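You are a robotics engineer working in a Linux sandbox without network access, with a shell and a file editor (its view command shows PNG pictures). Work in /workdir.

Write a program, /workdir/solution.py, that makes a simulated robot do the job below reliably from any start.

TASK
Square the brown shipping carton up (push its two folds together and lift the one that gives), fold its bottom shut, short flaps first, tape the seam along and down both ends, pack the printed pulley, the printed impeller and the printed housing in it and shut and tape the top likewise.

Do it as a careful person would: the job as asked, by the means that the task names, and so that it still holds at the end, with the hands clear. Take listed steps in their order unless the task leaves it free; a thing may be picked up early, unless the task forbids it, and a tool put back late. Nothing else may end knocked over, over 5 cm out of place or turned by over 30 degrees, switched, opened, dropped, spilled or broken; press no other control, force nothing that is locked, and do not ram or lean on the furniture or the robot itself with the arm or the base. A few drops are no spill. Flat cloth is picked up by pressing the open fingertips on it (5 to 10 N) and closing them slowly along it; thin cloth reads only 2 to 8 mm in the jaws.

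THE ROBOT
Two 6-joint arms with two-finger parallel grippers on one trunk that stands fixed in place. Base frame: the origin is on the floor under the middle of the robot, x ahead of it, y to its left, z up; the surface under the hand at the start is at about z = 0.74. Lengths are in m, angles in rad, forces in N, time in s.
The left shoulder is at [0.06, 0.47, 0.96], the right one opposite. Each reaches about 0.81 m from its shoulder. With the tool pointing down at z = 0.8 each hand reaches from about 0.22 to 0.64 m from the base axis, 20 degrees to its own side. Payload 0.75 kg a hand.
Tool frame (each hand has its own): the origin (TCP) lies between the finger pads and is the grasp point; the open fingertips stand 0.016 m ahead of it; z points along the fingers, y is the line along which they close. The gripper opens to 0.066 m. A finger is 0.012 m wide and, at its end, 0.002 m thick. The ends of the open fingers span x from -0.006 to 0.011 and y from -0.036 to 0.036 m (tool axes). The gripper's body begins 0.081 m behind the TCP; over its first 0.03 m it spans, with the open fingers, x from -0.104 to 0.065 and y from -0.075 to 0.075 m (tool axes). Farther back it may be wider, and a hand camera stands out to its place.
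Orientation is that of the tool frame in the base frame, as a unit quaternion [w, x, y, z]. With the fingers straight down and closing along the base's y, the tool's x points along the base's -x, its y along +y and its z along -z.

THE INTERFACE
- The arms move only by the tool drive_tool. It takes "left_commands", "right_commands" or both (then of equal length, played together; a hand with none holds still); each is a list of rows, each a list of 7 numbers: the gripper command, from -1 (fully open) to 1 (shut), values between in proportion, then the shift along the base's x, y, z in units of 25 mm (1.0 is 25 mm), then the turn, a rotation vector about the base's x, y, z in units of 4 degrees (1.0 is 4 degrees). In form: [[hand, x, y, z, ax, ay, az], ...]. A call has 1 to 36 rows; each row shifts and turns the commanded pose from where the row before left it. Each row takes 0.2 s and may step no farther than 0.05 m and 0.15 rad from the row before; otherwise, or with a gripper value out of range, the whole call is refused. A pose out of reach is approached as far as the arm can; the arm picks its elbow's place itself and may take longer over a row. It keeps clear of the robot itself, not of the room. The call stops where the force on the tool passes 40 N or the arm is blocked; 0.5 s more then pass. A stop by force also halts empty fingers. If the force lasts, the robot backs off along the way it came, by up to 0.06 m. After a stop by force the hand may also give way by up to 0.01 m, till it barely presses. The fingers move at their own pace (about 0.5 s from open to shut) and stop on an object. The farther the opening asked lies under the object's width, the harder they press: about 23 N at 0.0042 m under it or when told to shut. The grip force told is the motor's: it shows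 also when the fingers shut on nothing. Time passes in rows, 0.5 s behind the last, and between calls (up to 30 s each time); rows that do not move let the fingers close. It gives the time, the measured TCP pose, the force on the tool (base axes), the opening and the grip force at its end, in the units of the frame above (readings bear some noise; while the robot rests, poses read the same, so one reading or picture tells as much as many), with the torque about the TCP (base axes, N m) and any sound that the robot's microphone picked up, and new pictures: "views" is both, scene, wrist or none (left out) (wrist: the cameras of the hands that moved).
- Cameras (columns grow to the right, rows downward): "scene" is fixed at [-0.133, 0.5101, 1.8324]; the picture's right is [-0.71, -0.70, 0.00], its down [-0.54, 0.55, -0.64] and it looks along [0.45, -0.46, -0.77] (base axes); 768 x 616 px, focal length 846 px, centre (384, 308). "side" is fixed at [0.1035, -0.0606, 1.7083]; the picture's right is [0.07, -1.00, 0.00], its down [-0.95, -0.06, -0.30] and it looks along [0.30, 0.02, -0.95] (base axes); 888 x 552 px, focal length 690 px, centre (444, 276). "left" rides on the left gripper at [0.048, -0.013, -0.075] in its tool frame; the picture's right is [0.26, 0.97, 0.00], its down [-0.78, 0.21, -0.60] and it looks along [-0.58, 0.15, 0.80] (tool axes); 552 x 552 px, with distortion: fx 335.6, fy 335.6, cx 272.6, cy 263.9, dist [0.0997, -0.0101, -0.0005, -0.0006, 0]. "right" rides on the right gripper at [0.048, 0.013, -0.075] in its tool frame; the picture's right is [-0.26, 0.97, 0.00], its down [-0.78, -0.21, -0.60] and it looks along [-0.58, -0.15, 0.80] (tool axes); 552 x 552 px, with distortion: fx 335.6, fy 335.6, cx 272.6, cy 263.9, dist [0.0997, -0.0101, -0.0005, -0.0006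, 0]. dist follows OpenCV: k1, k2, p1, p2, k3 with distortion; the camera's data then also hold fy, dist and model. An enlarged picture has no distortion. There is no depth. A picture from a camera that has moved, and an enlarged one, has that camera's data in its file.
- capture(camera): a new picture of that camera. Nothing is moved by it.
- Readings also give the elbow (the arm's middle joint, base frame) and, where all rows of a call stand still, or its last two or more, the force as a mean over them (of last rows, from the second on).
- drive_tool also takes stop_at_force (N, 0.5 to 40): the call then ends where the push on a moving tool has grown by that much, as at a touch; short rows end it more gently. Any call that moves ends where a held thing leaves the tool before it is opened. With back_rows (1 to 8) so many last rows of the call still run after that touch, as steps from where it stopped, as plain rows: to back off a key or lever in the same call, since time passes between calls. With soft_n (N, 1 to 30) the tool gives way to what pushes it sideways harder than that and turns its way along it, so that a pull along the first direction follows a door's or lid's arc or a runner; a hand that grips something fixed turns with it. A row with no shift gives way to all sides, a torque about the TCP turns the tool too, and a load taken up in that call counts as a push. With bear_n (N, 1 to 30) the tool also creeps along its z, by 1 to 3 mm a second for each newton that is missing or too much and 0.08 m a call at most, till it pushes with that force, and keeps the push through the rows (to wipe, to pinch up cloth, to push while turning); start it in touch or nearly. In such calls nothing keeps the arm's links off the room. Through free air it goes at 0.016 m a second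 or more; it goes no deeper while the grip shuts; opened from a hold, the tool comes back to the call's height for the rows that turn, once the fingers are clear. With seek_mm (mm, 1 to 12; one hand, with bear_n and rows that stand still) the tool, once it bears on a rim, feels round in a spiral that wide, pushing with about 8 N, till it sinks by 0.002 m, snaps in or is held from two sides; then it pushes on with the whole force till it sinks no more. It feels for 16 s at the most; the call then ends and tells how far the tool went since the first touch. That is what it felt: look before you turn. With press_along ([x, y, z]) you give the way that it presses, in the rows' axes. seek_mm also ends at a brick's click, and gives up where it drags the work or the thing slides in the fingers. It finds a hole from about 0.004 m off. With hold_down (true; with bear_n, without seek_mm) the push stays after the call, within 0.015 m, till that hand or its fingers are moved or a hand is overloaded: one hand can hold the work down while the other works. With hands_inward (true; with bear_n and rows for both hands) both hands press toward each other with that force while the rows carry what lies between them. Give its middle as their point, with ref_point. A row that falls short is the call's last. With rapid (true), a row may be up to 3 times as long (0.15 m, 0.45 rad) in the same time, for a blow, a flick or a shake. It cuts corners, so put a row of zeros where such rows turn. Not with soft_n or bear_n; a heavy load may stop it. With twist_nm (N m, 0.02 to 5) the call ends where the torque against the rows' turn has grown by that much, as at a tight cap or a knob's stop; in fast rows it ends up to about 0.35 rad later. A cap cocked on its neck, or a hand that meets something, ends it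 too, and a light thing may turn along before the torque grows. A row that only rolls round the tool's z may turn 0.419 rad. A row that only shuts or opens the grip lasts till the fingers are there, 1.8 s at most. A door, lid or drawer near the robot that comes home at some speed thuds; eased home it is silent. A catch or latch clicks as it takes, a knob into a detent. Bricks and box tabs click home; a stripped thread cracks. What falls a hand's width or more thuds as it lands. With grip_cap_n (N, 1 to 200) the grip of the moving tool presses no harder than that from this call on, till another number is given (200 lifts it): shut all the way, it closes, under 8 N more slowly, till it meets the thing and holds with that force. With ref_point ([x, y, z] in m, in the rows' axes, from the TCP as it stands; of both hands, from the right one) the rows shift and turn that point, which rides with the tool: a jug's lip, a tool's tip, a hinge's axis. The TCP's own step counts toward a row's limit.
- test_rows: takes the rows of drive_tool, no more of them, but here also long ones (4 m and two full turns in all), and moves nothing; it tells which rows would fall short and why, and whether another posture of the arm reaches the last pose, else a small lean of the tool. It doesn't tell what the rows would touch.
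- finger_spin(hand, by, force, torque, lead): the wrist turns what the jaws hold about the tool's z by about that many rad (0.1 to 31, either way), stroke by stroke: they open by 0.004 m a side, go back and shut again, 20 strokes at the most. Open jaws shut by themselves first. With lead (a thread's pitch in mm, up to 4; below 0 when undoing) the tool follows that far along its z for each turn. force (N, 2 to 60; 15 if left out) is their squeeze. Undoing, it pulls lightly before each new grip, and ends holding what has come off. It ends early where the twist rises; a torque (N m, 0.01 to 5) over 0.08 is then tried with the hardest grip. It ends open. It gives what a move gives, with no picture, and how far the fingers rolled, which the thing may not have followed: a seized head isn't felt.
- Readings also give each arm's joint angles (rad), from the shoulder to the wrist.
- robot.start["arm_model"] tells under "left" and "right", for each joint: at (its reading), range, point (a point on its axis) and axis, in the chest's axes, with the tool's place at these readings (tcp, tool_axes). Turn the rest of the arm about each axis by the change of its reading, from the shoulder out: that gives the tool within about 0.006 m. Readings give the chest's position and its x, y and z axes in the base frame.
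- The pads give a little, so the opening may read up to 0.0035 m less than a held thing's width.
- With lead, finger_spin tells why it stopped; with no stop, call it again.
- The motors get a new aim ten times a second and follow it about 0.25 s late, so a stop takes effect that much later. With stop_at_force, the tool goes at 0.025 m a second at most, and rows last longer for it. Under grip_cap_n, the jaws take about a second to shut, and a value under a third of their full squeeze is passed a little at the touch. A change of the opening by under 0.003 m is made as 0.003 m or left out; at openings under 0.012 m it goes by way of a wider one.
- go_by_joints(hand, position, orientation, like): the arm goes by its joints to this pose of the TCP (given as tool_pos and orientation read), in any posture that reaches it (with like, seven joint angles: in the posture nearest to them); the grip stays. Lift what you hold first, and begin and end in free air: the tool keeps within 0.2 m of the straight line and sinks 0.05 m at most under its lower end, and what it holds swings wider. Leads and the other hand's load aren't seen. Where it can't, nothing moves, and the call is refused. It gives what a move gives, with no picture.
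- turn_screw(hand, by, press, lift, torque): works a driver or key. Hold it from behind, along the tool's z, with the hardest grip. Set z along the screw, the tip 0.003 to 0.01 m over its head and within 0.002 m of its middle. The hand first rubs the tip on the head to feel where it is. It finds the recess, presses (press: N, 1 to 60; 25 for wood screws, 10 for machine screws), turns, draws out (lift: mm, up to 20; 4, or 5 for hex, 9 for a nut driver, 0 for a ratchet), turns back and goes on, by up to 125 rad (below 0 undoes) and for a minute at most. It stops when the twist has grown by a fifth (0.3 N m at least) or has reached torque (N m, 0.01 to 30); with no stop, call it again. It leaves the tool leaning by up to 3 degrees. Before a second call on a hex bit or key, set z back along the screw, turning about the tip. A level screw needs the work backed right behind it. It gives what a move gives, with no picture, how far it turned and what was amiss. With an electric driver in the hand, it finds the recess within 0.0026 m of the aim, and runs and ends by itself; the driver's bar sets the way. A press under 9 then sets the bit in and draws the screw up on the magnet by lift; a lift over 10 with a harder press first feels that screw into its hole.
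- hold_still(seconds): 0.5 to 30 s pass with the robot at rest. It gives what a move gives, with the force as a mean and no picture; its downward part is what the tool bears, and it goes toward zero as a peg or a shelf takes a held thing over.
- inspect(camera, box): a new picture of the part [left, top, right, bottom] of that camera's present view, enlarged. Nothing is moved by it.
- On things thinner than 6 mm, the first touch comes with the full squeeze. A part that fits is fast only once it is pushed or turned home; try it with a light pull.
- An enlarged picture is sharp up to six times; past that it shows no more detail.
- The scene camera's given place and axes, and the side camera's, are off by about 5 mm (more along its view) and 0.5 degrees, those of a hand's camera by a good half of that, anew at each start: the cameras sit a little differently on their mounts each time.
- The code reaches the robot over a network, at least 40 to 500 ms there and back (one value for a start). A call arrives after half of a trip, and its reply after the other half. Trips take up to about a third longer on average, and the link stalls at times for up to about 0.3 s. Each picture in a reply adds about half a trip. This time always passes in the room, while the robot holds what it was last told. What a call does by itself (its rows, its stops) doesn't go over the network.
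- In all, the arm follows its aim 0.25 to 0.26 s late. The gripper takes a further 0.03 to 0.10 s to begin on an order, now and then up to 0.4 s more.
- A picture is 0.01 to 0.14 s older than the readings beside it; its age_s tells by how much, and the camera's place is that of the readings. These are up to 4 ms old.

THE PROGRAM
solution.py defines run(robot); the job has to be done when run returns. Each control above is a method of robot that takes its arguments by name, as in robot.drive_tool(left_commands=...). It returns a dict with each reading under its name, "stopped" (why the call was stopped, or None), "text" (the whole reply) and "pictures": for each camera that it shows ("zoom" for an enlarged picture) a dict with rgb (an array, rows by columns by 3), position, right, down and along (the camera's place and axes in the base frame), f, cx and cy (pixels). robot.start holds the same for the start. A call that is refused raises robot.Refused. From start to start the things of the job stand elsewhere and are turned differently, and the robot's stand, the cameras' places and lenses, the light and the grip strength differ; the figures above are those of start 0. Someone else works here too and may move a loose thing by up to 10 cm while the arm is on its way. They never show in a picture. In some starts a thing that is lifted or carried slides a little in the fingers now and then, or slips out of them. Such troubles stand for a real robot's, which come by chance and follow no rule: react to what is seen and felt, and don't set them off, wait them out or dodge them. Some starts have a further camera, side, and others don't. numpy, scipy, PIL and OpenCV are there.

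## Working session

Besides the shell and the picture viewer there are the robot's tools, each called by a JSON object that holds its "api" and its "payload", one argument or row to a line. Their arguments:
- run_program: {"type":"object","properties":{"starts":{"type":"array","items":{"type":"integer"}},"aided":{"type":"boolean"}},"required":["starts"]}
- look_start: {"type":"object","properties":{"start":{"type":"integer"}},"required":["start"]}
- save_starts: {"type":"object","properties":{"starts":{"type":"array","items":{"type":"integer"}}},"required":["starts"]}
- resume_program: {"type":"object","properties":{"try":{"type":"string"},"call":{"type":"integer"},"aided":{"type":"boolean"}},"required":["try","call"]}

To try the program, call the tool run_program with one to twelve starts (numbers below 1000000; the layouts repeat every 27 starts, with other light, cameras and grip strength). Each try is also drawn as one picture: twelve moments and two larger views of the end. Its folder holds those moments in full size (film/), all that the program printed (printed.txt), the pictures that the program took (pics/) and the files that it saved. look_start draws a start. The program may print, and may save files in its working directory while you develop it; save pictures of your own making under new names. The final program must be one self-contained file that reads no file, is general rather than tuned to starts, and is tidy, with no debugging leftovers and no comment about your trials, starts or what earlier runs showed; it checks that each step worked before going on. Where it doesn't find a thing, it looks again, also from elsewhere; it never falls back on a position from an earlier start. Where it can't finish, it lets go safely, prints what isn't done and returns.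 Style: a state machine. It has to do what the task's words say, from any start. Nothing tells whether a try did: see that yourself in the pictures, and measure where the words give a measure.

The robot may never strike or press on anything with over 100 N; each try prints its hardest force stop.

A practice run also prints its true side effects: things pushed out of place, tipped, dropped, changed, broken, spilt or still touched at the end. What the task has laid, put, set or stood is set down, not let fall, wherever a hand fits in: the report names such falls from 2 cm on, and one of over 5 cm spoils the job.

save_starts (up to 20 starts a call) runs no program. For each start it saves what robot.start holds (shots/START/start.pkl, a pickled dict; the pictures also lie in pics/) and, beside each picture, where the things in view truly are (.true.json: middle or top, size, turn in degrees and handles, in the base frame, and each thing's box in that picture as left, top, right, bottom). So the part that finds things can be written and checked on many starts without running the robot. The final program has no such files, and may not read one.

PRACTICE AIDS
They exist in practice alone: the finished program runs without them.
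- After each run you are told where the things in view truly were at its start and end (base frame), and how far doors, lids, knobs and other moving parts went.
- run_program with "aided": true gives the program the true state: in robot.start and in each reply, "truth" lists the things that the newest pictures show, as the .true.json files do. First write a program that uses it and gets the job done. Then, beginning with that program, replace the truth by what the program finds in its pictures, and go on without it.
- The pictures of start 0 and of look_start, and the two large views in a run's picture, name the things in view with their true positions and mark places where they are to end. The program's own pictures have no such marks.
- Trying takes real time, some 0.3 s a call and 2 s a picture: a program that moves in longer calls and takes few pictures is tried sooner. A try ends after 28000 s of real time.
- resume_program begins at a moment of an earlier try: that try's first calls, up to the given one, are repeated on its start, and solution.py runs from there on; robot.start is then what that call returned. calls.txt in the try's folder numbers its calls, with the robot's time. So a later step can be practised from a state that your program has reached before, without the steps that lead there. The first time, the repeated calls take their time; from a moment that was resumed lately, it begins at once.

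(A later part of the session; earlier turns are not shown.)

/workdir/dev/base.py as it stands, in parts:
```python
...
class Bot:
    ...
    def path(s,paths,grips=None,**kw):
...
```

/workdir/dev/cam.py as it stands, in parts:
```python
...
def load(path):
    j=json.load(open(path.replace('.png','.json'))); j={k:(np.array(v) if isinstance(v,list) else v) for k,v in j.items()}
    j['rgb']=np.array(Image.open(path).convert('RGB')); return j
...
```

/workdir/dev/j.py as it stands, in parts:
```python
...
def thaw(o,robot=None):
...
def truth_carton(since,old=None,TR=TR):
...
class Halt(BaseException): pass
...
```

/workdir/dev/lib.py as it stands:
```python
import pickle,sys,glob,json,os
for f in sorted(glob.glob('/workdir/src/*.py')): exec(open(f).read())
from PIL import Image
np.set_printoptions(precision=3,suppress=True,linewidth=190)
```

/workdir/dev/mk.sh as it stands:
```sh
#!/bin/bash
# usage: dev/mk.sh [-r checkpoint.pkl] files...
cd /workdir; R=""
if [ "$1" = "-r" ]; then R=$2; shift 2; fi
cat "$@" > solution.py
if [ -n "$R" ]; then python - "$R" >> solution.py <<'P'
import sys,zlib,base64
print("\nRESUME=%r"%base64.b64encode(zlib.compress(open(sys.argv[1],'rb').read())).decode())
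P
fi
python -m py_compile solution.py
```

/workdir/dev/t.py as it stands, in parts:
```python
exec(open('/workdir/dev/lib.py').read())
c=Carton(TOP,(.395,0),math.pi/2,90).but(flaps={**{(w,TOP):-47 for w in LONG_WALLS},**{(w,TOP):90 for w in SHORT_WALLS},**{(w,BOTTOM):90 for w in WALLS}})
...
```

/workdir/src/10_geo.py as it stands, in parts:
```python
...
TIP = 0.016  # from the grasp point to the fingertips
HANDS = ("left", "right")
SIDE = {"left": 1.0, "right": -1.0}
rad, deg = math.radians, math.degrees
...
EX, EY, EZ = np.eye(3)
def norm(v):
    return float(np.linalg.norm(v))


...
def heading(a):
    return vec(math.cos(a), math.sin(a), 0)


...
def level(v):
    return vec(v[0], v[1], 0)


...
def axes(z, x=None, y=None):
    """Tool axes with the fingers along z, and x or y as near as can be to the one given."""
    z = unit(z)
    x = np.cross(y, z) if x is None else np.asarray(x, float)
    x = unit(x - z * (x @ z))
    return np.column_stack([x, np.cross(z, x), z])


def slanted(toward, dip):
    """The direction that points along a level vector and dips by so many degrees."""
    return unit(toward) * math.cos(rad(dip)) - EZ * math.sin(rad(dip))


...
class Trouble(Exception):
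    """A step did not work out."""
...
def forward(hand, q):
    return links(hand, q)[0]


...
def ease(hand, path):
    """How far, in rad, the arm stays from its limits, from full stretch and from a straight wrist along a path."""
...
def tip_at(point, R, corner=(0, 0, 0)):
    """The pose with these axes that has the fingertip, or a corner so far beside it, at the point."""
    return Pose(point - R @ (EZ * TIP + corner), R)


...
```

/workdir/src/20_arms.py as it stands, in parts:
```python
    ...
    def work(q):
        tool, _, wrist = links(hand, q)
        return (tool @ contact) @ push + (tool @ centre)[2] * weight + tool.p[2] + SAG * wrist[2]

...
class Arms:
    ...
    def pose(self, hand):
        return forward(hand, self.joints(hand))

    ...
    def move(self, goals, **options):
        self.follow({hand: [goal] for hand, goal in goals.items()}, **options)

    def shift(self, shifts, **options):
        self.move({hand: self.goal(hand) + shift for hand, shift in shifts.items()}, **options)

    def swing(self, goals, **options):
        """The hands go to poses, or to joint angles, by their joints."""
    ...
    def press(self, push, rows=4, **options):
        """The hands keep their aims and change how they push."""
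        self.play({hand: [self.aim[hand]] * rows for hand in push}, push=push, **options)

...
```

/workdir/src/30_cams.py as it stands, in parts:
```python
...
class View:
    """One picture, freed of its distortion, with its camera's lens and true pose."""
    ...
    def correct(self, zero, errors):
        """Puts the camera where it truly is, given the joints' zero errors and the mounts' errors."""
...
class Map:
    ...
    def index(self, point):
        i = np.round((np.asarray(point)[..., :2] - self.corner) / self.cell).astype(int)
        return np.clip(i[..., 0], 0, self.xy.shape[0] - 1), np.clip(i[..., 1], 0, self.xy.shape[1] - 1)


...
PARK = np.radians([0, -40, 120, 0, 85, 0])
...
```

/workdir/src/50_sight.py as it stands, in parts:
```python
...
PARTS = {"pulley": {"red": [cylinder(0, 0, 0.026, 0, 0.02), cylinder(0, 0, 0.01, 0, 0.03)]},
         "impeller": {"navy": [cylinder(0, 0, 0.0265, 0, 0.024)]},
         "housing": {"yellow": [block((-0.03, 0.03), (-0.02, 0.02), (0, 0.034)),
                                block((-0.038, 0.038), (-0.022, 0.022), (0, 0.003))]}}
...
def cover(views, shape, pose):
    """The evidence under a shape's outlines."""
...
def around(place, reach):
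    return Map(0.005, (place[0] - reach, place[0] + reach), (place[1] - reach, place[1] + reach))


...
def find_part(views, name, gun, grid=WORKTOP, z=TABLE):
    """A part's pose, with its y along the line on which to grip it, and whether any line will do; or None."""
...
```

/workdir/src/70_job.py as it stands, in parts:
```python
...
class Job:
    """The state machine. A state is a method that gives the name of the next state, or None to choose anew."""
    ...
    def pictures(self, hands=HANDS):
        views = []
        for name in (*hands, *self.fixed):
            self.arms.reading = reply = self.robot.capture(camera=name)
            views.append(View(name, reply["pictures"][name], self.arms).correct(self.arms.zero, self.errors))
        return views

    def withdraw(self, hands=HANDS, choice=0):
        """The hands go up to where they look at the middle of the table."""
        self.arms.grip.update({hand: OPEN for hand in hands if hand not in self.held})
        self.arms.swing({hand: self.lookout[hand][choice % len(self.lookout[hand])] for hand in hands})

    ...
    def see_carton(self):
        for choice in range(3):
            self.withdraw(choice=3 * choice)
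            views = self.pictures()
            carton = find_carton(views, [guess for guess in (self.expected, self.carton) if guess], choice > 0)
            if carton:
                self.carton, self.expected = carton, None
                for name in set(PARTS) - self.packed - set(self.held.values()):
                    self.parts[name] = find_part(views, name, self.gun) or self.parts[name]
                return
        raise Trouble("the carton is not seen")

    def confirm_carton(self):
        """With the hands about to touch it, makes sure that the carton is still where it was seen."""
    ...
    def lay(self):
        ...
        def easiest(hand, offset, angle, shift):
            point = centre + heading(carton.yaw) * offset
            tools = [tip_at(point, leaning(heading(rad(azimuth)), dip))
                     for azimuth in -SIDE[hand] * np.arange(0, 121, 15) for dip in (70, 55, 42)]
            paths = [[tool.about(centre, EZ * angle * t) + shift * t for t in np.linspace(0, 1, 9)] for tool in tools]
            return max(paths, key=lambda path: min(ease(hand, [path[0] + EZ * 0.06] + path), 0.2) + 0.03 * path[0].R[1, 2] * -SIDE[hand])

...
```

{"api": "run_program", "payload": {
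  "starts": [15,0,3],
  "aided": true
}}

```text
start 15: the program crashed; ended at 34 s after 10 calls; force stops 0; side effects: none; picture: runs/045_start15/film.png
truly, at the start (base frame, m): brown shipping carton middle [0.37, -0.095, 0.742], turned -90.0 degrees; printed pulley middle [0.282, 0.121, 0.755], turned -2.0 degrees; brown shipping carton inside top [0.325, -0.095, 0.818], turned -90.0 degrees; printed impeller middle [0.585, 0.117, 0.754], turned 124.0 degrees; printed housing middle [0.429, 0.256, 0.757], turned -140.0 degrees; brown shipping carton left wall middle [0.37, -0.06, 0.748], turned to 2.0 degrees (shut 90.0, open 0.0); brown shipping carton left bottom flap middle [0.285, -0.06, 0.748], turned to 0.0 degrees (shut 90.0, open 0.0); brown shipping carton front bottom flap middle [0.281, -0.095, 0.742], turned to 0.0 degrees (shut 90.0, open 0.0); brown shipping carton back wall middle [0.37, -0.245, 0.751], turned to 178.0 degrees (shut 90.0, open 0.0); brown shipping carton back bottom flap middle [0.281, -0.245, 0.751], turned to 0.0 degrees (shut 90.0, open 0.0); brown shipping carton left top flap middle [0.455, -0.06, 0.748], turned to 0.0 degrees (shut 90.0, open 0.0); brown shipping carton front top flap middle [0.459, -0.095, 0.742], turned to 0.0 degrees (shut 90.0, open 0.0); brown shipping carton right wall middle [0.37, -0.28, 0.744], turned to 2.0 degrees (shut 90.0, open 0.0); brown shipping carton back top flap middle [0.459, -0.245, 0.751], turned to 0.0 degrees (shut 90.0, open 0.0); brown shipping carton right bottom flap middle [0.285, -0.28, 0.744], turned to -0.0 degrees (shut 90.0, open 0.0); brown shipping carton right top flap middle [0.455, -0.28, 0.744], turned to -0.0 degrees (shut 90.0, open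 0.0)
truly, at the end (base frame, m): brown shipping carton middle [0.37, -0.095, 0.742], turned -90.0 degrees; printed pulley middle [0.282, 0.121, 0.755], turned -2.0 degrees; brown shipping carton inside top [0.325, -0.095, 0.818], turned -90.0 degrees; printed impeller middle [0.585, 0.117, 0.754], turned 124.0 degrees; printed housing middle [0.429, 0.256, 0.757], turned -140.0 degrees; thumb nut middle [0.424, 0.587, 0.834], turned -90.0 degrees; extruder cover middle [0.44, 0.63, 0.831], turned -90.0 degrees; idler lever middle [0.422, 0.628, 0.811], turned -90.0 degrees; blue tape gun middle [0.424, -0.485, 0.769], turned 8.0 degrees; brown shipping carton right bottom flap middle [0.285, -0.28, 0.744], turned to -0.0 degrees (shut 90.0, open 0.0); brown shipping carton back bottom flap middle [0.281, -0.245, 0.751], turned to 0.0 degrees (shut 90.0, open 0.0); brown shipping carton right wall middle [0.37, -0.28, 0.744], turned to 2.0 degrees (shut 90.0, open 0.0); brown shipping carton back wall middle [0.37, -0.245, 0.751], turned to 178.0 degrees (shut 90.0, open 0.0); red scrap tray middle [0.49, 0.38, 0.754], turned -90.0 degrees; brown shipping carton right top flap middle [0.455, -0.28, 0.744], turned to -0.0 degrees (shut 90.0, open 0.0)
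truly, parts that move: brown shipping carton left wall turns from 90 (shut) to 0 (open) degrees: 2 at the start, 2 to 2 on the way, 2 at the end; brown shipping carton left bottom flap turns from 90 (shut) to 0 (open) degrees: 0 at the start, 0 to 0 on the way, 0 at the end; brown shipping carton front bottom flap turns from 90 (shut) to 0 (open) degrees: 0 at the start, 0 to 0 on the way, 0 at the end; brown shipping carton back wall turns from 90 (shut) to 0 (open) degrees: 178 at the start, 178 to 178 on the way, 178 at the end; brown shipping carton back bottom flap turns from 90 (shut) to 0 (open) degrees: 0 at the start, 0 to 0 on the way, 0 at the end; brown shipping carton left top flap turns from 90 (shut) to 0 (open) degrees: 0 at the start, 0 to 0 on the way, 0 at the end; brown shipping carton front top flap turns from 90 (shut) to 0 (open) degrees: 0 at the start, 0 to 0 on the way, 0 at the end; brown shipping carton right wall turns from 90 (shut) to 0 (open) degrees: 2 at the start, 2 to 2 on the way, 2 at the end
>calibrate #0 t=0
Traceback (most recent call last):
  File "solution.py", line 1897, in run
    try: J.run(first)
         ~~~~~^^^^^^^
  File "solution.py", line 1015, in run
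    state = getattr(self, state)() or "choose"
            ~~~~~~~~~~~~~~~~~~~~^^
  File "solution.py", line 1895, in wrapped
    return f()
  File "solution.py", line 1129, in calibrate
    views += self.pictures(())
             ~~~~~~~~~~~~~^^^^
  File "solution.py", line 1886, in pictures
    return f(*a)
  File "solution.py", line 1093, in pictures
    views.append(View(name, reply["pictures"][name], self.arms).correct(self.arms.zero, self.errors))
                 ~~~~^^^^^^^^^^^^^^^^^^^^^^^^^^^^^^^^^^^^^^^^^^
  File "solution.py", line 376, in __init__
    self.joints = {hand: arms.told_joints(hand) for hand in HANDS}
                         ~~~~~~~~~~~~~~~~^^^^^^
  File "solution.py", line 244, in told_joints
    return np.delete(np.array(self.reading[hand + "_joint angles"], float), 2)
                              ~~~~~~~~~~~~^^^^^^^^^^^^^^^^^^^^^^^^
KeyError: 'left_joint angles'
Traceback (most recent call last):
  File "solution.py", line 1900, in run
    print('END #%d t=%.0f cpu=%.0f'%(robot.n,J.arms.reading['clock'],J.cpu))
                                             ~~~~~~~~~~~~~~^^^^^^^^^
KeyError: 'clock'

start 0: the program crashed; ended at 34 s after 10 calls; force stops 0; side effects: none; picture: runs/045_start0/film.png
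truly, at the start (base frame, m): brown shipping carton middle [0.401, -0.113, 0.742], turned -81.0 degrees; printed pulley middle [0.512, 0.267, 0.755], turned -21.0 degrees; brown shipping carton inside top [0.357, -0.119, 0.818], turned -81.0 degrees; printed impeller middle [0.464, 0.101, 0.754], turned -113.0 degrees; printed housing middle [0.661, 0.212, 0.757], turned -10.0 degrees; brown shipping carton left wall middle [0.395, -0.078, 0.748], turned to 2.0 degrees (shut 90.0, open 0.0); brown shipping carton left bottom flap middle [0.312, -0.091, 0.748], turned to 0.0 degrees (shut 90.0, open 0.0); brown shipping carton front bottom flap middle [0.313, -0.126, 0.742], turned to 0.0 degrees (shut 90.0, open 0.0); brown shipping carton left top flap middle [0.479, -0.065, 0.748], turned to 0.0 degrees (shut 90.0, open 0.0); brown shipping carton front top flap middle [0.489, -0.099, 0.742], turned to 0.0 degrees (shut 90.0, open 0.0); brown shipping carton back wall middle [0.424, -0.261, 0.751], turned to 178.0 degrees (shut 90.0, open 0.0); brown shipping carton back bottom flap middle [0.336, -0.274, 0.751], turned to 0.0 degrees (shut 90.0, open 0.0); brown shipping carton back top flap middle [0.511, -0.247, 0.751], turned to 0.0 degrees (shut 90.0, open 0.0); leaflet middle [0.733, -0.091, 0.873], turned -84.0 degrees; blue tape gun middle [0.425, -0.452, 0.769], turned 11.0 degrees
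truly, at the end (base frame, m): brown shipping carton middle [0.401, -0.113, 0.742], turned -81.0 degrees; printed pulley middle [0.512, 0.267, 0.755], turned -21.0 degrees; brown shipping carton inside top [0.357, -0.119, 0.818], turned -81.0 degrees; printed impeller middle [0.464, 0.101, 0.754], turned -113.0 degrees; printed housing middle [0.661, 0.212, 0.757], turned -10.0 degrees; blue tape gun middle [0.425, -0.452, 0.769], turned 11.0 degrees; brown shipping carton right bottom flap middle [0.345, -0.308, 0.744], turned to -0.0 degrees (shut 90.0, open 0.0); brown shipping carton back bottom flap middle [0.336, -0.274, 0.751], turned to 0.0 degrees (shut 90.0, open 0.0); brown shipping carton right wall middle [0.429, -0.296, 0.744], turned to 2.0 degrees (shut 90.0, open 0.0); brown shipping carton back wall middle [0.424, -0.261, 0.751], turned to 178.0 degrees (shut 90.0, open 0.0); red scrap tray middle [0.54, 0.43, 0.754], turned -90.0 degrees
truly, parts that move: brown shipping carton left wall turns from 90 (shut) to 0 (open) degrees: 2 at the start, 2 to 2 on the way, 2 at the end; brown shipping carton left bottom flap turns from 90 (shut) to 0 (open) degrees: 0 at the start, 0 to 0 on the way, 0 at the end; brown shipping carton front bottom flap turns from 90 (shut) to 0 (open) degrees: 0 at the start, 0 to 0 on the way, 0 at the end; brown shipping carton left top flap turns from 90 (shut) to 0 (open) degrees: 0 at the start, 0 to 0 on the way, 0 at the end; brown shipping carton front top flap turns from 90 (shut) to 0 (open) degrees: 0 at the start, 0 to 0 on the way, 0 at the end; brown shipping carton back wall turns from 90 (shut) to 0 (open) degrees: 178 at the start, 178 to 178 on the way, 178 at the end; brown shipping carton back bottom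 flap turns from 90 (shut) to 0 (open) degrees: 0 at the start, 0 to 0 on the way, 0 at the end; brown shipping carton back top flap turns from 90 (shut) to 0 (open) degrees: 0 at the start, 0 to 0 on the way, 0 at the end
>calibrate #0 t=0
Traceback (most recent call last):
  File "solution.py", line 1897, in run
    try: J.run(first)
         ~~~~~^^^^^^^
  File "solution.py", line 1015, in run
    state = getattr(self, state)() or "choose"
            ~~~~~~~~~~~~~~~~~~~~^^
  File "solution.py", line 1895, in wrapped
    return f()
  File "solution.py", line 1129, in calibrate
    views += self.pictures(())
             ~~~~~~~~~~~~~^^^^
  File "solution.py", line 1886, in pictures
    return f(*a)
  File "solution.py", line 1093, in pictures
    views.append(View(name, reply["pictures"][name], self.arms).correct(self.arms.zero, self.errors))
                 ~~~~^^^^^^^^^^^^^^^^^^^^^^^^^^^^^^^^^^^^^^^^^^
  File "solution.py", line 376, in __init__
    self.joints = {hand: arms.told_joints(hand) for hand in HANDS}
                         ~~~~~~~~~~~~~~~~^^^^^^
  File "solution.py", line 244, in told_joints
    return np.delete(np.array(self.reading[hand + "_joint angles"], float), 2)
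                              ~~~~~~~~~~~~^^^^^^^^^^^^^^^^^^^^^^^^
KeyError: 'left_joint angles'
Traceback (most recent call last):
  File "solution.py", line 1900, in run
    print('END #%d t=%.0f cpu=%.0f'%(robot.n,J.arms.reading['clock'],J.cpu))
                                             ~~~~~~~~~~~~~~^^^^^^^^^
KeyError: 'clock'

start 3: the program crashed; ended at 35 s after 10 calls; force stops 0; side effects: none; picture: runs/045_start3/film.png
truly, at the start (base frame, m): brown shipping carton middle [0.387, -0.104, 0.742], turned -77.0 degrees; printed pulley middle [0.503, 0.069, 0.755], turned 65.0 degrees; brown shipping carton inside top [0.344, -0.113, 0.818], turned -77.0 degrees; printed impeller middle [0.555, 0.166, 0.754], turned -107.0 degrees; printed housing middle [0.356, 0.099, 0.757], turned -172.0 degrees; brown shipping carton back bottom flap middle [0.334, -0.269, 0.751], turned to 0.0 degrees (shut 90.0, open 0.0); brown shipping carton back wall middle [0.42, -0.25, 0.751], turned to 178.0 degrees (shut 90.0, open 0.0); brown shipping carton front bottom flap middle [0.301, -0.123, 0.742], turned to 0.0 degrees (shut 90.0, open 0.0); brown shipping carton back top flap middle [0.507, -0.23, 0.751], turned to 0.0 degrees (shut 90.0, open 0.0); brown shipping carton left bottom flap middle [0.297, -0.088, 0.748], turned to 0.0 degrees (shut 90.0, open 0.0); brown shipping carton left wall middle [0.38, -0.069, 0.748], turned to 2.0 degrees (shut 90.0, open 0.0); brown shipping carton front top flap middle [0.474, -0.084, 0.742], turned to 0.0 degrees (shut 90.0, open 0.0); brown shipping carton left top flap middle [0.462, -0.051, 0.748], turned to 0.0 degrees (shut 90.0, open 0.0); red scrap tray middle [0.54, 0.33, 0.754],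 turned -90.0 degrees; leaflet middle [0.689, -0.121, 0.873], turned -87.0 degrees
truly, at the end (base frame, m): brown shipping carton middle [0.387, -0.104, 0.742], turned -77.0 degrees; printed pulley middle [0.503, 0.069, 0.755], turned 65.0 degrees; brown shipping carton inside top [0.344, -0.113, 0.818], turned -77.0 degrees; printed impeller middle [0.555, 0.166, 0.754], turned -107.0 degrees; printed housing middle [0.356, 0.099, 0.757], turned -172.0 degrees; thumb nut middle [0.474, 0.537, 0.834], turned -90.0 degrees; idler lever middle [0.472, 0.578, 0.811], turned -90.0 degrees; extruder cover middle [0.49, 0.58, 0.831], turned -90.0 degrees; brown shipping carton right bottom flap middle [0.345, -0.303, 0.744], turned to -0.0 degrees (shut 90.0, open 0.0); brown shipping carton back bottom flap middle [0.334, -0.269, 0.751], turned to 0.0 degrees (shut 90.0, open 0.0); brown shipping carton right wall middle [0.428, -0.284, 0.744], turned to 2.0 degrees (shut 90.0, open 0.0); brown shipping carton back wall middle [0.42, -0.25, 0.751], turned to 178.0 degrees (shut 90.0, open 0.0); blue tape gun middle [0.526, -0.553, 0.769], turned 6.0 degrees
truly, parts that move: brown shipping carton back bottom flap turns from 90 (shut) to 0 (open) degrees: 0 at the start, 0 to 0 on the way, 0 at the end; brown shipping carton back wall turns from 90 (shut) to 0 (open) degrees: 178 at the start, 178 to 178 on the way, 178 at the end; brown shipping carton front bottom flap turns from 90 (shut) to 0 (open) degrees: 0 at the start, 0 to 0 on the way, 0 at the end; brown shipping carton back top flap turns from 90 (shut) to 0 (open) degrees: 0 at the start, 0 to 0 on the way, 0 at the end; brown shipping carton left bottom flap turns from 90 (shut) to 0 (open) degrees: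 0 at the start, 0 to 0 on the way, 0 at the end; brown shipping carton left wall turns from 90 (shut) to 0 (open) degrees: 2 at the start, 2 to 2 on the way, 2 at the end; brown shipping carton front top flap turns from 90 (shut) to 0 (open) degrees: 0 at the start, 0 to 0 on the way, 0 at the end; brown shipping carton left top flap turns from 90 (shut) to 0 (open) degrees: 0 at the start, 0 to 0 on the way, 0 at the end
>calibrate #0 t=0
Traceback (most recent call last):
  File "solution.py", line 1897, in run
    try: J.run(first)
         ~~~~~^^^^^^^
  File "solution.py", line 1015, in run
    state = getattr(self, state)() or "choose"
            ~~~~~~~~~~~~~~~~~~~~^^
  File "solution.py", line 1895, in wrapped
    return f()
  File "solution.py", line 1129, in calibrate
    views += self.pictures(())
             ~~~~~~~~~~~~~^^^^
  File "solution.py", line 1886, in pictures
    return f(*a)
  File "solution.py", line 1093, in pictures
    views.append(View(name, reply["pictures"][name], self.arms).correct(self.arms.zero, self.errors))
                 ~~~~^^^^^^^^^^^^^^^^^^^^^^^^^^^^^^^^^^^^^^^^^^
  File "solution.py", line 376, in __init__
    self.joints = {hand: arms.told_joints(hand) for hand in HANDS}
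                         ~~~~~~~~~~~~~~~~^^^^^^
  File "solution.py", line 244, in told_joints
    return np.delete(np.array(self.reading[hand + "_joint angles"], float), 2)
                              ~~~~~~~~~~~~^^^^^^^^^^^^^^^^^^^^^^^^
KeyError: 'left_joint angles'
Traceback (most recent call last):
  File "solution.py", line 1900, in run
    print('END #%d t=%.0f cpu=%.0f'%(robot.n,J.arms.reading['clock'],J.cpu))
                                             ~~~~~~~~~~~~~~^^^^^^^^^
KeyError: 'clock'
```

```bash
cd /workdir && python - <<'E'
p='/workdir/src/70_job.py'; s=open(p).read()
old=s[s.index('        views = []\n        for name in (*hands, *self.fixed):'):s.index('    def withdraw')]
new='''        views = [View(name, self.robot.capture(camera=name)["pictures"][name], self.arms) for name in (*hands, *self.fixed)]
        return [view.correct(self.arms.zero, self.errors) for view in views]

'''
s=s.replace(old,new); open(p,'w').write(s)
E
python -m pyflakes --version 2>&1 | head -1; dev/mk.sh src/*.py dev/j.py; grep -n "heard" runs/044_start15/calls.txt | head -3; python - <<'E'
import pickle
L=pickle.load(open('/workdir/runs/044_start15/log.pkl','rb'))
print([ (l['r'].get('heard')) for l in L if l['r'].get('heard')][:4], list(L[0]['r']))
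E
```

```text
python3.13: No module named pyflakes
['rip', 'rip', 'rip', 'rip'] ['stopped', 'text', 'clock', 'left_tool_pos', 'left_orientation', 'left_ft_force', 'left_moment', 'left_finger_gap', 'left_finger_force', 'left_joint angles', 'left_elbow', 'right_tool_pos', 'right_orientation', 'right_ft_force', 'right_moment', 'right_finger_gap', 'right_finger_force', 'right_joint angles', 'right_elbow', "right joints allow a turn about the tool's z of", 'chest position', 'chest axes']
```

{"api": "run_program", "payload": {
  "starts": [15],
  "aided": true
}}

```text
start 15: the program ran to its end; ended at 338 s after 257 calls; force stops 0; side effects: none; picture: runs/046_start15/film.png
truly, at the start (base frame, m): brown shipping carton middle [0.37, -0.095, 0.742], turned -90.0 degrees; printed pulley middle [0.282, 0.121, 0.755], turned -2.0 degrees; brown shipping carton inside top [0.325, -0.095, 0.818], turned -90.0 degrees; printed impeller middle [0.585, 0.117, 0.754], turned 124.0 degrees; printed housing middle [0.429, 0.256, 0.757], turned -140.0 degrees; brown shipping carton left wall middle [0.37, -0.06, 0.748], turned to 2.0 degrees (shut 90.0, open 0.0); brown shipping carton left bottom flap middle [0.285, -0.06, 0.748], turned to 0.0 degrees (shut 90.0, open 0.0); brown shipping carton front bottom flap middle [0.281, -0.095, 0.742], turned to 0.0 degrees (shut 90.0, open 0.0); brown shipping carton back wall middle [0.37, -0.245, 0.751], turned to 178.0 degrees (shut 90.0, open 0.0); brown shipping carton back bottom flap middle [0.281, -0.245, 0.751], turned to 0.0 degrees (shut 90.0, open 0.0); brown shipping carton left top flap middle [0.455, -0.06, 0.748], turned to 0.0 degrees (shut 90.0, open 0.0); brown shipping carton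 front top flap middle [0.459, -0.095, 0.742], turned to 0.0 degrees (shut 90.0, open 0.0); brown shipping carton right wall middle [0.37, -0.28, 0.744], turned to 2.0 degrees (shut 90.0, open 0.0); brown shipping carton back top flap middle [0.459, -0.245, 0.751], turned to 0.0 degrees (shut 90.0, open 0.0); brown shipping carton right bottom flap middle [0.285, -0.28, 0.744], turned to -0.0 degrees (shut 90.0, open 0.0); brown shipping carton right top flap middle [0.455, -0.28, 0.744], turned to -0.0 degrees (shut 90.0, open 0.0)
truly, at the end (base frame, m): brown shipping carton middle [0.369, -0.094, 0.742], turned -89.0 degrees; printed pulley middle [0.258, 0.363, 0.755], turned 13.0 degrees; brown shipping carton inside top [0.324, -0.095, 0.818], turned -89.0 degrees; printed impeller middle [0.37, 0.446, 0.754], turned 124.0 degrees; printed housing middle [0.343, 0.345, 0.757], turned 75.0 degrees; thumb nut middle [0.424, 0.587, 0.834], turned -90.0 degrees; extruder cover middle [0.44, 0.63, 0.831], turned -90.0 degrees; idler lever middle [0.422, 0.628, 0.811], turned -90.0 degrees; blue tape gun middle [0.424, -0.485, 0.769], turned 8.0 degrees; brown shipping carton right bottom flap middle [0.286, -0.28, 0.744], turned to 0.1 degrees (shut 90.0, open 0.0); brown shipping carton back bottom flap middle [0.281, -0.245, 0.751], turned to 0.0 degrees (shut 90.0, open 0.0); brown shipping carton right wall middle [0.37, -0.28, 0.744], turned to 2.0 degrees (shut 90.0, open 0.0); brown shipping carton back wall middle [0.37, -0.244, 0.751], turned to 178.0 degrees (shut 90.0, open 0.0); red scrap tray middle [0.49, 0.38, 0.754], turned -90.0 degrees; brown shipping carton right top flap middle [0.455, -0.278, 0.744], turned to -0.0 degrees (shut 90.0, open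 0.0); brown shipping carton back top flap middle [0.459, -0.243, 0.751], turned to 0.0 degrees (shut 90.0, open 0.0)
truly, parts that move: brown shipping carton left wall turns from 90 (shut) to 0 (open) degrees: 2 at the start, 2 to 2 on the way, 2 at the end; brown shipping carton left bottom flap turns from 90 (shut) to 0 (open) degrees: 0 at the start, 0 to 0 on the way, 0 at the end; brown shipping carton front bottom flap turns from 90 (shut) to 0 (open) degrees: 0 at the start, 0 to 0.2 on the way, 0.2 at the end; brown shipping carton back wall turns from 90 (shut) to 0 (open) degrees: 178 at the start, 178 to 178 on the way, 178 at the end; brown shipping carton back bottom flap turns from 90 (shut) to 0 (open) degrees: 0 at the start, 0 to 0 on the way, 0 at the end; brown shipping carton left top flap turns from 90 (shut) to 0 (open) degrees: 0 at the start, 0 to 0 on the way, 0 at the end; brown shipping carton front top flap turns from 90 (shut) to 0 (open) degrees: 0 at the start, 0 to 0.1 on the way, 0.1 at the end; brown shipping carton right wall turns from 90 (shut) to 0 (open) degrees: 2 at the start, 2 to 2 on the way, 2 at the end
9], 8.0, 0)
    flat #43 front(374,-174) y90 sq2 | true front(370,-170) y90 sq2 d7 
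    pulley #43 [287. 117.] err [ 5. -4.] False  
    impeller #43 [590. 111.] err [ 5. -6.] False  
    housing #43 [435. 251.] err [ 6. -5.] 0  
    find #48 front(373,-173) y90 sq2 | true front(370,-170) y90 sq2 d6 
>clear #48 t=92
    housing #53 [434. 252.] err [ 5. -4.] -1  
    housing #68 [349. 341.] err [ 6. -4.] 1  
    pulley #73 [285. 117.] err [ 3. -4.] False  
    pulley #87 [264. 358.] err [ 6. -5.] False  
    impeller #92 [588. 111.] err [ 3. -6.] False  
    impeller #107 [370. 444.] err [ 0. -2.] False  
    find #112 front(373,-173) y90 sq2 | true front(370,-170) y90 sq2 d6 
    impeller #112 [438. 584.] err [ 68. 138.] False  ('MISSEEN', [0.37, 0.446, 0.754])
>lay #112 t=165
    find #128 front(374,-174) y90 sq2 | true front(370,-170) y90 sq2 d7 
    impeller #128 [442. 585.] err [ 72. 139.] False  ('MISSEEN', [0.37, 0.446, 0.754])
>lay #128 t=183
    find #144 front(373,-174) y90 sq2 | true front(370,-170) y90 sq2 d7 
    impeller #144 [440. 584.] err [ 70. 138.] False  ('MISSEEN', [0.37, 0.446, 0.754])
>lay #144 t=201
    find #160 front(373,-174) y90 sq2 | true front(370,-170) y90 sq2 d7 
    impeller #160 [438. 584.] err [ 68. 138.] False  ('MISSEEN', [0.37, 0.446, 0.754])
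>lay #160 t=220
    find #176 front(373,-173) y90 sq2 | true front(370,-170) y90 sq2 d6 
    impeller #176 [440. 584.] err [ 70. 138.] False  ('MISSEEN', [0.37, 0.446, 0.754])
>lay #176 t=238
    find #192 front(373,-174) y90 sq2 | true front(370,-169) y90 sq2 d7 
    impeller #192 [442. 582.] err [ 72. 136.] False  ('MISSEEN', [0.37, 0.446, 0.754])
>lay #192 t=257
    find #208 front(373,-173) y90 sq2 | true front(370,-169) y90 sq2 d6 
    impeller #208 [442. 584.] err [ 72. 138.] False  ('MISSEEN', [0.37, 0.446, 0.754])
>lay #208 t=275
    find #224 front(373,-174) y90 sq2 | true front(369,-169) y90 sq2 d7 
    impeller #224 [442. 582.] err [ 72. 136.] False  ('MISSEEN', [0.37, 0.446, 0.754])
>lay #224 t=294
    find #240 front(373,-173) y90 sq2 | true front(369,-169) y90 sq2 d6 
    impeller #240 [442. 582.] err [ 72. 136.] False  ('MISSEEN', [0.37, 0.446, 0.754])
>lay #240 t=313
    find #256 front(372,-173) y90 sq2 | true front(369,-169) y91 sq2 d5 
    impeller #256 [438. 584.] err [ 68. 138.] False  ('MISSEEN', [0.37, 0.446, 0.754])
Stuck at lay. Not done: taping the bottom, packing the pulley, packing the impeller, packing the housing, taping the top.
END #257 t=338 cpu=34
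```

```bash
cd /workdir && cat >> dev/lib.py <<'E'
exec(open('/workdir/dev/j.py').read().split("for _n,_r in")[0])
def load(f): return thaw(pickle.load(open(f,'rb')))
def loadck(f): n,name,J=pickle.load(open(f,'rb')); return thaw(J)
def rundir(r):
    return sorted(glob.glob('/workdir/runs/%s*'%r))[-1]
E
cat > dev/lg.py <<'E'
"""lg.py run first last : the moves of a run"""
exec(open('/workdir/dev/lib.py').read())
L=pickle.load(open(rundir(sys.argv[1])+'/log.pkl','rb')); a,b=map(int,sys.argv[2:4]); hands=sys.argv[4:] or HANDS
for l in L:
    if a<=l['n']<=b:
        r=l['r']; out=[]
        for h in hands:
            P=forward(h,np.delete(r[h+'_joint angles'],2)+l['zero'][h]); G=forward(h,l['aim'][h]); t=P@(EZ*TIP)
            out.append('%s tip%s m%s g%.0f P%s'%(h[0],(t*1e3).round().astype(int),((t-G@(EZ*TIP))*1e3).round().astype(int),r[h+'_finger_gap']*1e3,l['push'][h].round().astype(int) if norm(l['push'][h])>.1 else ''))
        print(' '.join(('%d %s %s %s %s'%(l['n'],l['state'][:6],' '.join(out),r['stopped'] or '',r.get('heard') or '')).split()).replace('[ ','['))
E
head -8 runs/046_start15/printed.txt; python dev/lg.py 046 112 124
```

```text
>calibrate #0 t=0
>survey #11 t=34
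    gun #43 (array([ 426., -489.]), 6.9) | true ([0.424, -0.485, 0.769], 8.0, 0)
    flat #43 front(374,-174) y90 sq2 | true front(370,-170) y90 sq2 d7 
    pulley #43 [287. 117.] err [ 5. -4.] False  
    impeller #43 [590. 111.] err [ 5. -6.] False  
    housing #43 [435. 251.] err [ 6. -5.] 0  
    find #48 front(373,-173) y90 sq2 | true front(370,-170) y90 sq2 d6 
113 lay l tip[372 -62 808] m[-2 2 -2] g66 P r tip[371 -285 809] m[-1 -1 -1] g66 P
118 lay l tip[374 -61 764] m[0 2 -1] g66 P r tip[373 -285 764] m[1 -2 -1] g66 P
119 lay l tip[377 -68 761] m[3 -5 11] g66 P r tip[380 -282 757] m[8 2 7] g66 P
120 lay l tip[379 -69 760] m[5 -5 10] g66 P[0 0 -8] r tip[381 -282 757] m[9 2 7] g66 P[0 0 -8]
121 lay l tip[371 13 746] m[-4 0 -4] g66 P[0 0 -8] r tip[382 -203 760] m[7 4 10] g66 P[0 0 -8]
122 lay l tip[371 15 748] m[-4 1 -2] g66 P r tip[384 -201 760] m[9 6 10] g66 P
123 lay l tip[372 15 814] m[-3 2 -6] g66 P r tip[374 -206 819] m[-1 1 -1] g66 P
124 choose l tip[352 215 1052] m[0 0 1] g66 P r tip[353 -163 1094] m[1 0 3] g66 P
```

View /workdir/runs/046_start15/film.png

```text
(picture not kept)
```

```bash
cd /workdir && python - <<'E'
exec(open('/workdir/dev/lib.py').read())
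L=pickle.load(open(rundir('046')+'/log.pkl','rb'))
for l in L:
    if l['n'] in(119,120,121):
        for h in HANDS:
            P=forward(h,np.delete(l['r'][h+'_joint angles'],2)+l['zero'][h]); print(l['n'],h,'z',P.R[:,2],'x',P.R[:,0],'y',P.R[:,1],l['r'][h+'_ft_force'],np.degrees(l['aim'][h]).round())
print({h:np.degrees(z).round(2) for h,z in l['zero'].items()})
for d in sorted(glob.glob('/workdir/runs/02[0-9]_start15')):
    if glob.glob(d+'/ck_*drag*'):
        n=int(os.path.basename(glob.glob(d+'/ck_*drag*')[0]).split('_')[1]); L=pickle.load(open(d+'/log.pkl','rb')); print(d,n)
        for l in L:
            if n-5<=l['n']<=n:
                h='right';P=forward(h,np.delete(l['r'][h+'_joint angles'],2)+l['zero'][h]); print(l['n'],P@(EZ*TIP),forward(h,l['aim'][h])@(EZ*TIP),P.R[:,0],l['r'][h+'_ft_force'])
        print({h:np.degrees(z).round(2) for h,z in l['zero'].items()})
E
```

```text
119 left z [ 0.009 -0.756 -0.655] x [-0.001  0.655 -0.756] y [1.    0.008 0.005] [-4.7, 5.7, 10.3] [  50.   51.   83.   79.   29. -107.]
119 right z [ 0.023  0.754 -0.656] x [-0.009 -0.656 -0.755] y [-1.     0.023 -0.008] [-4.8, -0.2, 18.3] [   5.   33.  128.   78.   49. -154.]
120 left z [ 0.015 -0.755 -0.656] x [ 0.006  0.656 -0.755] y [1.    0.007 0.014] [-0.2, 2.1, 15.7] [  50.   51.   83.   79.   29. -107.]
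120 right z [ 0.022  0.754 -0.657] x [-0.002 -0.657 -0.754] y [-1.     0.018 -0.013] [-2.4, -0.7, 26.3] [   5.   33.  128.   78.   49. -154.]
121 left z [ 0.001 -0.734 -0.68 ] x [ 0.003  0.68  -0.734] y [ 1.    -0.002  0.003] [7.0, -9.5, -1.0] [  43.   44.   99.   91.   32. -126.]
121 right z [ 0.012  0.754 -0.656] x [ 0.005 -0.656 -0.754] y [-1.     0.005 -0.012] [-4.7, -4.3, 25.1] [  18.   35.  123.   87.   45. -150.]
{'left': array([-1.15, -0.16, -0.04,  4.69, -1.36, -1.25]), 'right': array([-0.53, -0.31,  0.41, -0.47,  0.51, -3.26])}
/workdir/runs/020_start15 22
17 [ 0.368 -0.163  0.75 ] [ 0.37  -0.165  0.749] [0.422 0.869 0.259] [-0.6, -1.8, 6.2]
18 [ 0.368 -0.163  0.75 ] [ 0.37  -0.165  0.749] [0.422 0.867 0.265] [2.0, 2.7, 15.1]
19 [ 0.377 -0.082  0.75 ] [ 0.37  -0.075  0.749] [0.442 0.861 0.253] [-3.6, -11.7, 17.7]
20 [ 0.371 -0.079  0.808] [ 0.37  -0.08   0.809] [0.428 0.867 0.255] [-1.0, -0.3, -4.8]
22 [ 0.263 -0.471  1.073] [ 0.264 -0.47   1.072] [-0.964  0.002 -0.266] [4.3, 1.1, 3.6]
{'left': array([-1.2 , -0.41,  0.25,  4.72, -1.42, -1.28]), 'right': array([-0.42,  0.31, -0.08, -0.5 ,  0.63, -3.11])}
/workdir/runs/021_start15 32
27 [ 0.371 -0.166  0.751] [ 0.37  -0.165  0.749] [0.432 0.861 0.266] [-1.2, -2.7, 11.5]
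28 [ 0.371 -0.165  0.75 ] [ 0.37  -0.165  0.749] [0.43  0.863 0.265] [0.0, -3.9, 17.5]
29 [ 0.394 -0.042  0.75 ] [ 0.385 -0.035  0.749] [0.444 0.86  0.253] [-4.7, -12.8, 17.2]
30 [ 0.393 -0.038  0.751] [ 0.385 -0.035  0.749] [0.443 0.859 0.259] [-4.8, -8.9, 4.9]
31 [ 0.385 -0.036  0.806] [ 0.385 -0.035  0.809] [0.433 0.865 0.252] [0.6, -0.2, -5.3]
32 [ 0.264 -0.47   1.074] [ 0.264 -0.47   1.072] [-0.964  0.004 -0.265] [3.3, 1.4, 4.0]
{'left': array([-1.2 , -0.41,  0.25,  4.72, -1.42, -1.28]), 'right': array([-0.42,  0.31, -0.08, -0.5 ,  0.63, -3.11])}
/workdir/runs/022_start15 34
29 [ 0.371 -0.167  0.787] [ 0.37  -0.165  0.789] [0.43  0.865 0.258] [0.7, -0.5, 2.8]
30 [ 0.371 -0.166  0.751] [ 0.37  -0.165  0.749] [0.434 0.862 0.261] [-2.9, -2.9, 13.3]
31 [ 0.37  -0.166  0.75 ] [ 0.37  -0.165  0.749] [0.434 0.862 0.262] [-1.3, -3.7, 19.4]
32 [ 0.396 -0.043  0.751] [ 0.385 -0.035  0.749] [0.447 0.857 0.255] [-4.5, -12.4, 17.6]
33 [ 0.393 -0.038  0.75 ] [ 0.385 -0.035  0.749] [0.442 0.859 0.259] [-3.7, -6.9, 3.7]
34 [ 0.385 -0.036  0.806] [ 0.385 -0.035  0.809] [0.433 0.864 0.255] [0.3, -0.4, -5.5]
{'left': array([-1.2 , -0.41,  0.25,  4.72, -1.42, -1.28]), 'right': array([-0.42,  0.31, -0.08, -0.5 ,  0.63, -3.11])}
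/workdir/runs/025_start15 43
38 [ 0.369 -0.166  0.785] [ 0.37  -0.165  0.789] [0.438 0.862 0.254] [1.5, -0.4, 3.3]
39 [ 0.37  -0.165  0.75 ] [ 0.37  -0.165  0.749] [0.433 0.864 0.259] [-0.5, -0.8, 11.7]
40 [ 0.371 -0.165  0.751] [ 0.37  -0.165  0.749] [0.433 0.862 0.265] [0.7, -1.0, 18.4]
41 [ 0.394 -0.043  0.75 ] [ 0.385 -0.035  0.749] [0.444 0.859 0.255] [-5.3, -12.1, 17.9]
42 [ 0.39  -0.036  0.75 ] [ 0.385 -0.035  0.749] [0.43  0.864 0.261] [-2.3, -5.3, 4.2]
43 [ 0.386 -0.035  0.806] [ 0.385 -0.035  0.809] [0.434 0.864 0.256] [0.5, -0.1, -5.5]
{'left': array([-1.2 , -0.41,  0.25,  4.72, -1.42, -1.28]), 'right': array([-0.42,  0.31, -0.08, -0.5 ,  0.63, -3.11])}
```

```bash
cd /workdir && cat > dev/x.py <<'E'
def tc(J):
    n=J.robot.n+1; J.robot.capture(camera='side'); return truth_carton(n,J.carton)
def lay(J):
    A=J.arms; A.swing({'left':PARK}); c=tc(J)
    for k,(dip,az,sg,N) in enumerate([(90,45,1,8),(78,45,1,8),(65,45,1,8),(52,80,1,8),(78,90,-1,8),(90,45,1,4)]):
        R=axes(slanted(heading(rad(az)),dip),y=sg*np.cross(EZ,heading(rad(az)))); P=tip_at(level(c.pose.p)+EZ*(.752+.008*math.cos(rad(dip))),R); d=EY*.04*(1 if k%2==0 else -1)
        A.swing({'right':P+EZ*.05}); A.move({'right':P+EZ*.012}); A.move({'right':P},step=.006); A.press({'right':-EZ*N}); z=A.pose('right')@(EZ*TIP)
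        A.move({'right':P+d},step=.012); e=A.pose('right')@(EZ*TIP); A.press({'right':0*EZ}); A.shift({'right':EZ*.05}); c2=tc(J); print(dip,az,sg,N,'z',z,'hand',(e-z)*1e3,'carton',(c2.pose.p-c.pose.p)*1e3,round(deg(c2.yaw-c.yaw),1)); c=c2
    raise Halt()
Job.lay=lay
E
ls runs/046_start15/ck_* | head -8; dev/mk.sh -r runs/046_start15/ck_112_lay.pkl src/*.py dev/j.py dev/x.py
```

```text
runs/046_start15/ck_011_survey.pkl
runs/046_start15/ck_043_choose.pkl
runs/046_start15/ck_048_clear.pkl
runs/046_start15/ck_107_choose.pkl
runs/046_start15/ck_112_lay.pkl
runs/046_start15/ck_123_choose.pkl
runs/046_start15/ck_128_lay.pkl
runs/046_start15/ck_139_choose.pkl
```

{"api": "resume_program", "payload": {
  "try": "046_start15",
  "call": 112,
  "aided": true
}}

```text
start 15: the program ran to its end; ended at 234 s after 50 calls; force stops 0; side effects: none; picture: runs/047_start15/film.png
truly, at the start (base frame, m): brown shipping carton middle [0.37, -0.095, 0.742], turned -90.0 degrees; printed pulley middle [0.282, 0.121, 0.755], turned -2.0 degrees; brown shipping carton inside top [0.325, -0.095, 0.818], turned -90.0 degrees; printed impeller middle [0.585, 0.117, 0.754], turned 124.0 degrees; printed housing middle [0.429, 0.256, 0.757], turned -140.0 degrees; brown shipping carton left wall middle [0.37, -0.06, 0.748], turned to 2.0 degrees (shut 90.0, open 0.0); brown shipping carton left bottom flap middle [0.285, -0.06, 0.748], turned to 0.0 degrees (shut 90.0, open 0.0); brown shipping carton front bottom flap middle [0.281, -0.095, 0.742], turned to 0.0 degrees (shut 90.0, open 0.0); brown shipping carton back wall middle [0.37, -0.245, 0.751], turned to 178.0 degrees (shut 90.0, open 0.0); brown shipping carton back bottom flap middle [0.281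, -0.245, 0.751], turned to 0.0 degrees (shut 90.0, open 0.0); brown shipping carton left top flap middle [0.455, -0.06, 0.748], turned to 0.0 degrees (shut 90.0, open 0.0); brown shipping carton front top flap middle [0.459, -0.095, 0.742], turned to 0.0 degrees (shut 90.0, open 0.0); brown shipping carton right wall middle [0.37, -0.28, 0.744], turned to 2.0 degrees (shut 90.0, open 0.0); brown shipping carton back top flap middle [0.459, -0.245, 0.751], turned to 0.0 degrees (shut 90.0, open 0.0); brown shipping carton right bottom flap middle [0.285, -0.28, 0.744], turned to -0.0 degrees (shut 90.0, open 0.0); brown shipping carton right top flap middle [0.455, -0.28, 0.744], turned to -0.0 degrees (shut 90.0, open 0.0)
truly, at the end (base frame, m): brown shipping carton middle [0.387, -0.075, 0.742], turned -90.0 degrees; printed pulley middle [0.258, 0.363, 0.755], turned 13.0 degrees; brown shipping carton inside top [0.342, -0.075, 0.818], turned -90.0 degrees; printed impeller middle [0.37, 0.446, 0.754], turned 124.0 degrees; printed housing middle [0.343, 0.345, 0.757], turned 75.0 degrees; brown shipping carton back wall middle [0.387, -0.225, 0.751], turned to 178.0 degrees (shut 90.0, open 0.0); brown shipping carton right wall middle [0.387, -0.26, 0.744], turned to 2.0 degrees (shut 90.0, open 0.0); brown shipping carton back top flap middle [0.476, -0.225, 0.751], turned to 0.0 degrees (shut 90.0, open 0.0); brown shipping carton back bottom flap middle [0.298, -0.225, 0.751], turned to 0.0 degrees (shut 90.0, open 0.0); brown shipping carton left wall middle [0.387, -0.04, 0.748], turned to 2.0 degrees (shut 90.0, open 0.0); brown shipping carton front top flap middle [0.476, -0.075, 0.742], turned to 0.1 degrees (shut 90.0, open 0.0); brown shipping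 carton front bottom flap middle [0.298, -0.075, 0.742], turned to 0.1 degrees (shut 90.0, open 0.0); brown shipping carton right top flap middle [0.472, -0.26, 0.744], turned to -0.0 degrees (shut 90.0, open 0.0); brown shipping carton right bottom flap middle [0.302, -0.26, 0.744], turned to 0.0 degrees (shut 90.0, open 0.0); brown shipping carton left top flap middle [0.472, -0.04, 0.748], turned to 0.0 degrees (shut 90.0, open 0.0); brown shipping carton left bottom flap middle [0.302, -0.04, 0.748], turned to 0.0 degrees (shut 90.0, open 0.0)
truly, parts that move: brown shipping carton left wall turns from 90 (shut) to 0 (open) degrees: 2 at the start, 2 to 2 on the way, 2 at the end; brown shipping carton left bottom flap turns from 90 (shut) to 0 (open) degrees: 0 at the start, 0 to 0 on the way, 0 at the end; brown shipping carton front bottom flap turns from 90 (shut) to 0 (open) degrees: 0 at the start, 0 to 0.1 on the way, 0.1 at the end; brown shipping carton back wall turns from 90 (shut) to 0 (open) degrees: 178 at the start, 178 to 178 on the way, 178 at the end; brown shipping carton back bottom flap turns from 90 (shut) to 0 (open) degrees: 0 at the start, 0 to 0 on the way, 0 at the end; brown shipping carton left top flap turns from 90 (shut) to 0 (open) degrees: 0 at the start, 0 to 0 on the way, 0 at the end; brown shipping carton front top flap turns from 90 (shut) to 0 (open) degrees: 0 at the start, 0 to 0.1 on the way, 0.1 at the end; brown shipping carton right wall turns from 90 (shut) to 0 (open) degrees: 2 at the start, 2 to 2 on the way, 2 at the end
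>lay #112 t=165
90 45 1 8 z [ 0.37  -0.171  0.753] hand [ 8.337 32.396  0.694] carton [ 6.416 37.006  0.   ] -0.5
78 45 1 8 z [ 0.375 -0.134  0.755] hand [ -2.601 -33.077  -0.248] carton [ -0.75  -29.917   0.   ] -0.0
65 45 1 8 z [ 0.377 -0.163  0.756] hand [10.126 30.981  0.798] carton [ 8.333 38.25   0.   ] -0.5
52 80 1 8 z [ 0.386 -0.122  0.758] hand [ -6.779 -37.167   0.026] carton [ -1.083 -31.667   0.   ] 1.4
78 90 -1 8 z [ 0.385 -0.156  0.753] hand [ 8.695 29.325  0.124] carton [ 4.583 36.333  0.   ] -0.2
90 45 1 4 z [ 0.389 -0.121  0.753] hand [ -2.664 -33.927  -0.231] carton [ -0.5 -30.    0. ] -0.2
HALT
END #162 t=234 cpu=18
```

```bash
cd /workdir && python - <<'E'
p='/workdir/src/70_job.py'; s=open(p).read()
s=s.replace('for dip in (70, 55, 42)]','for dip in (80, 67, 54)]')
s=s.replace('''min(ease(hand, [path[0] + EZ * 0.06] + path), 0.2) + 0.03 * path[0].R[1, 2] * -SIDE[hand])''','''min(ease(hand, [path[0] + EZ * 0.06] + path), 0.2) - 0.02 * SIDE[hand] * path[0].R[1, 2])''')
old=s[s.index('                for name in set(PARTS) - self.packed - set(self.held.values()):\n                    self.parts[name] = find_part(views'):s.index('        raise Trouble("the carton is not seen")')]
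new='''                for name in set(PARTS) - self.packed - set(self.held.values()):
                    was = self.parts[name][0]
                    if cover(views, PARTS[name], was) < -150:
                        self.parts[name] = find_part(views, name, self.gun, around(was.p, 0.16)) or self.parts[name]
                return
'''
s=s.replace(old,new); open(p,'w').write(s)
E
dev/mk.sh src/*.py dev/j.py
```

```text
(no output)
```

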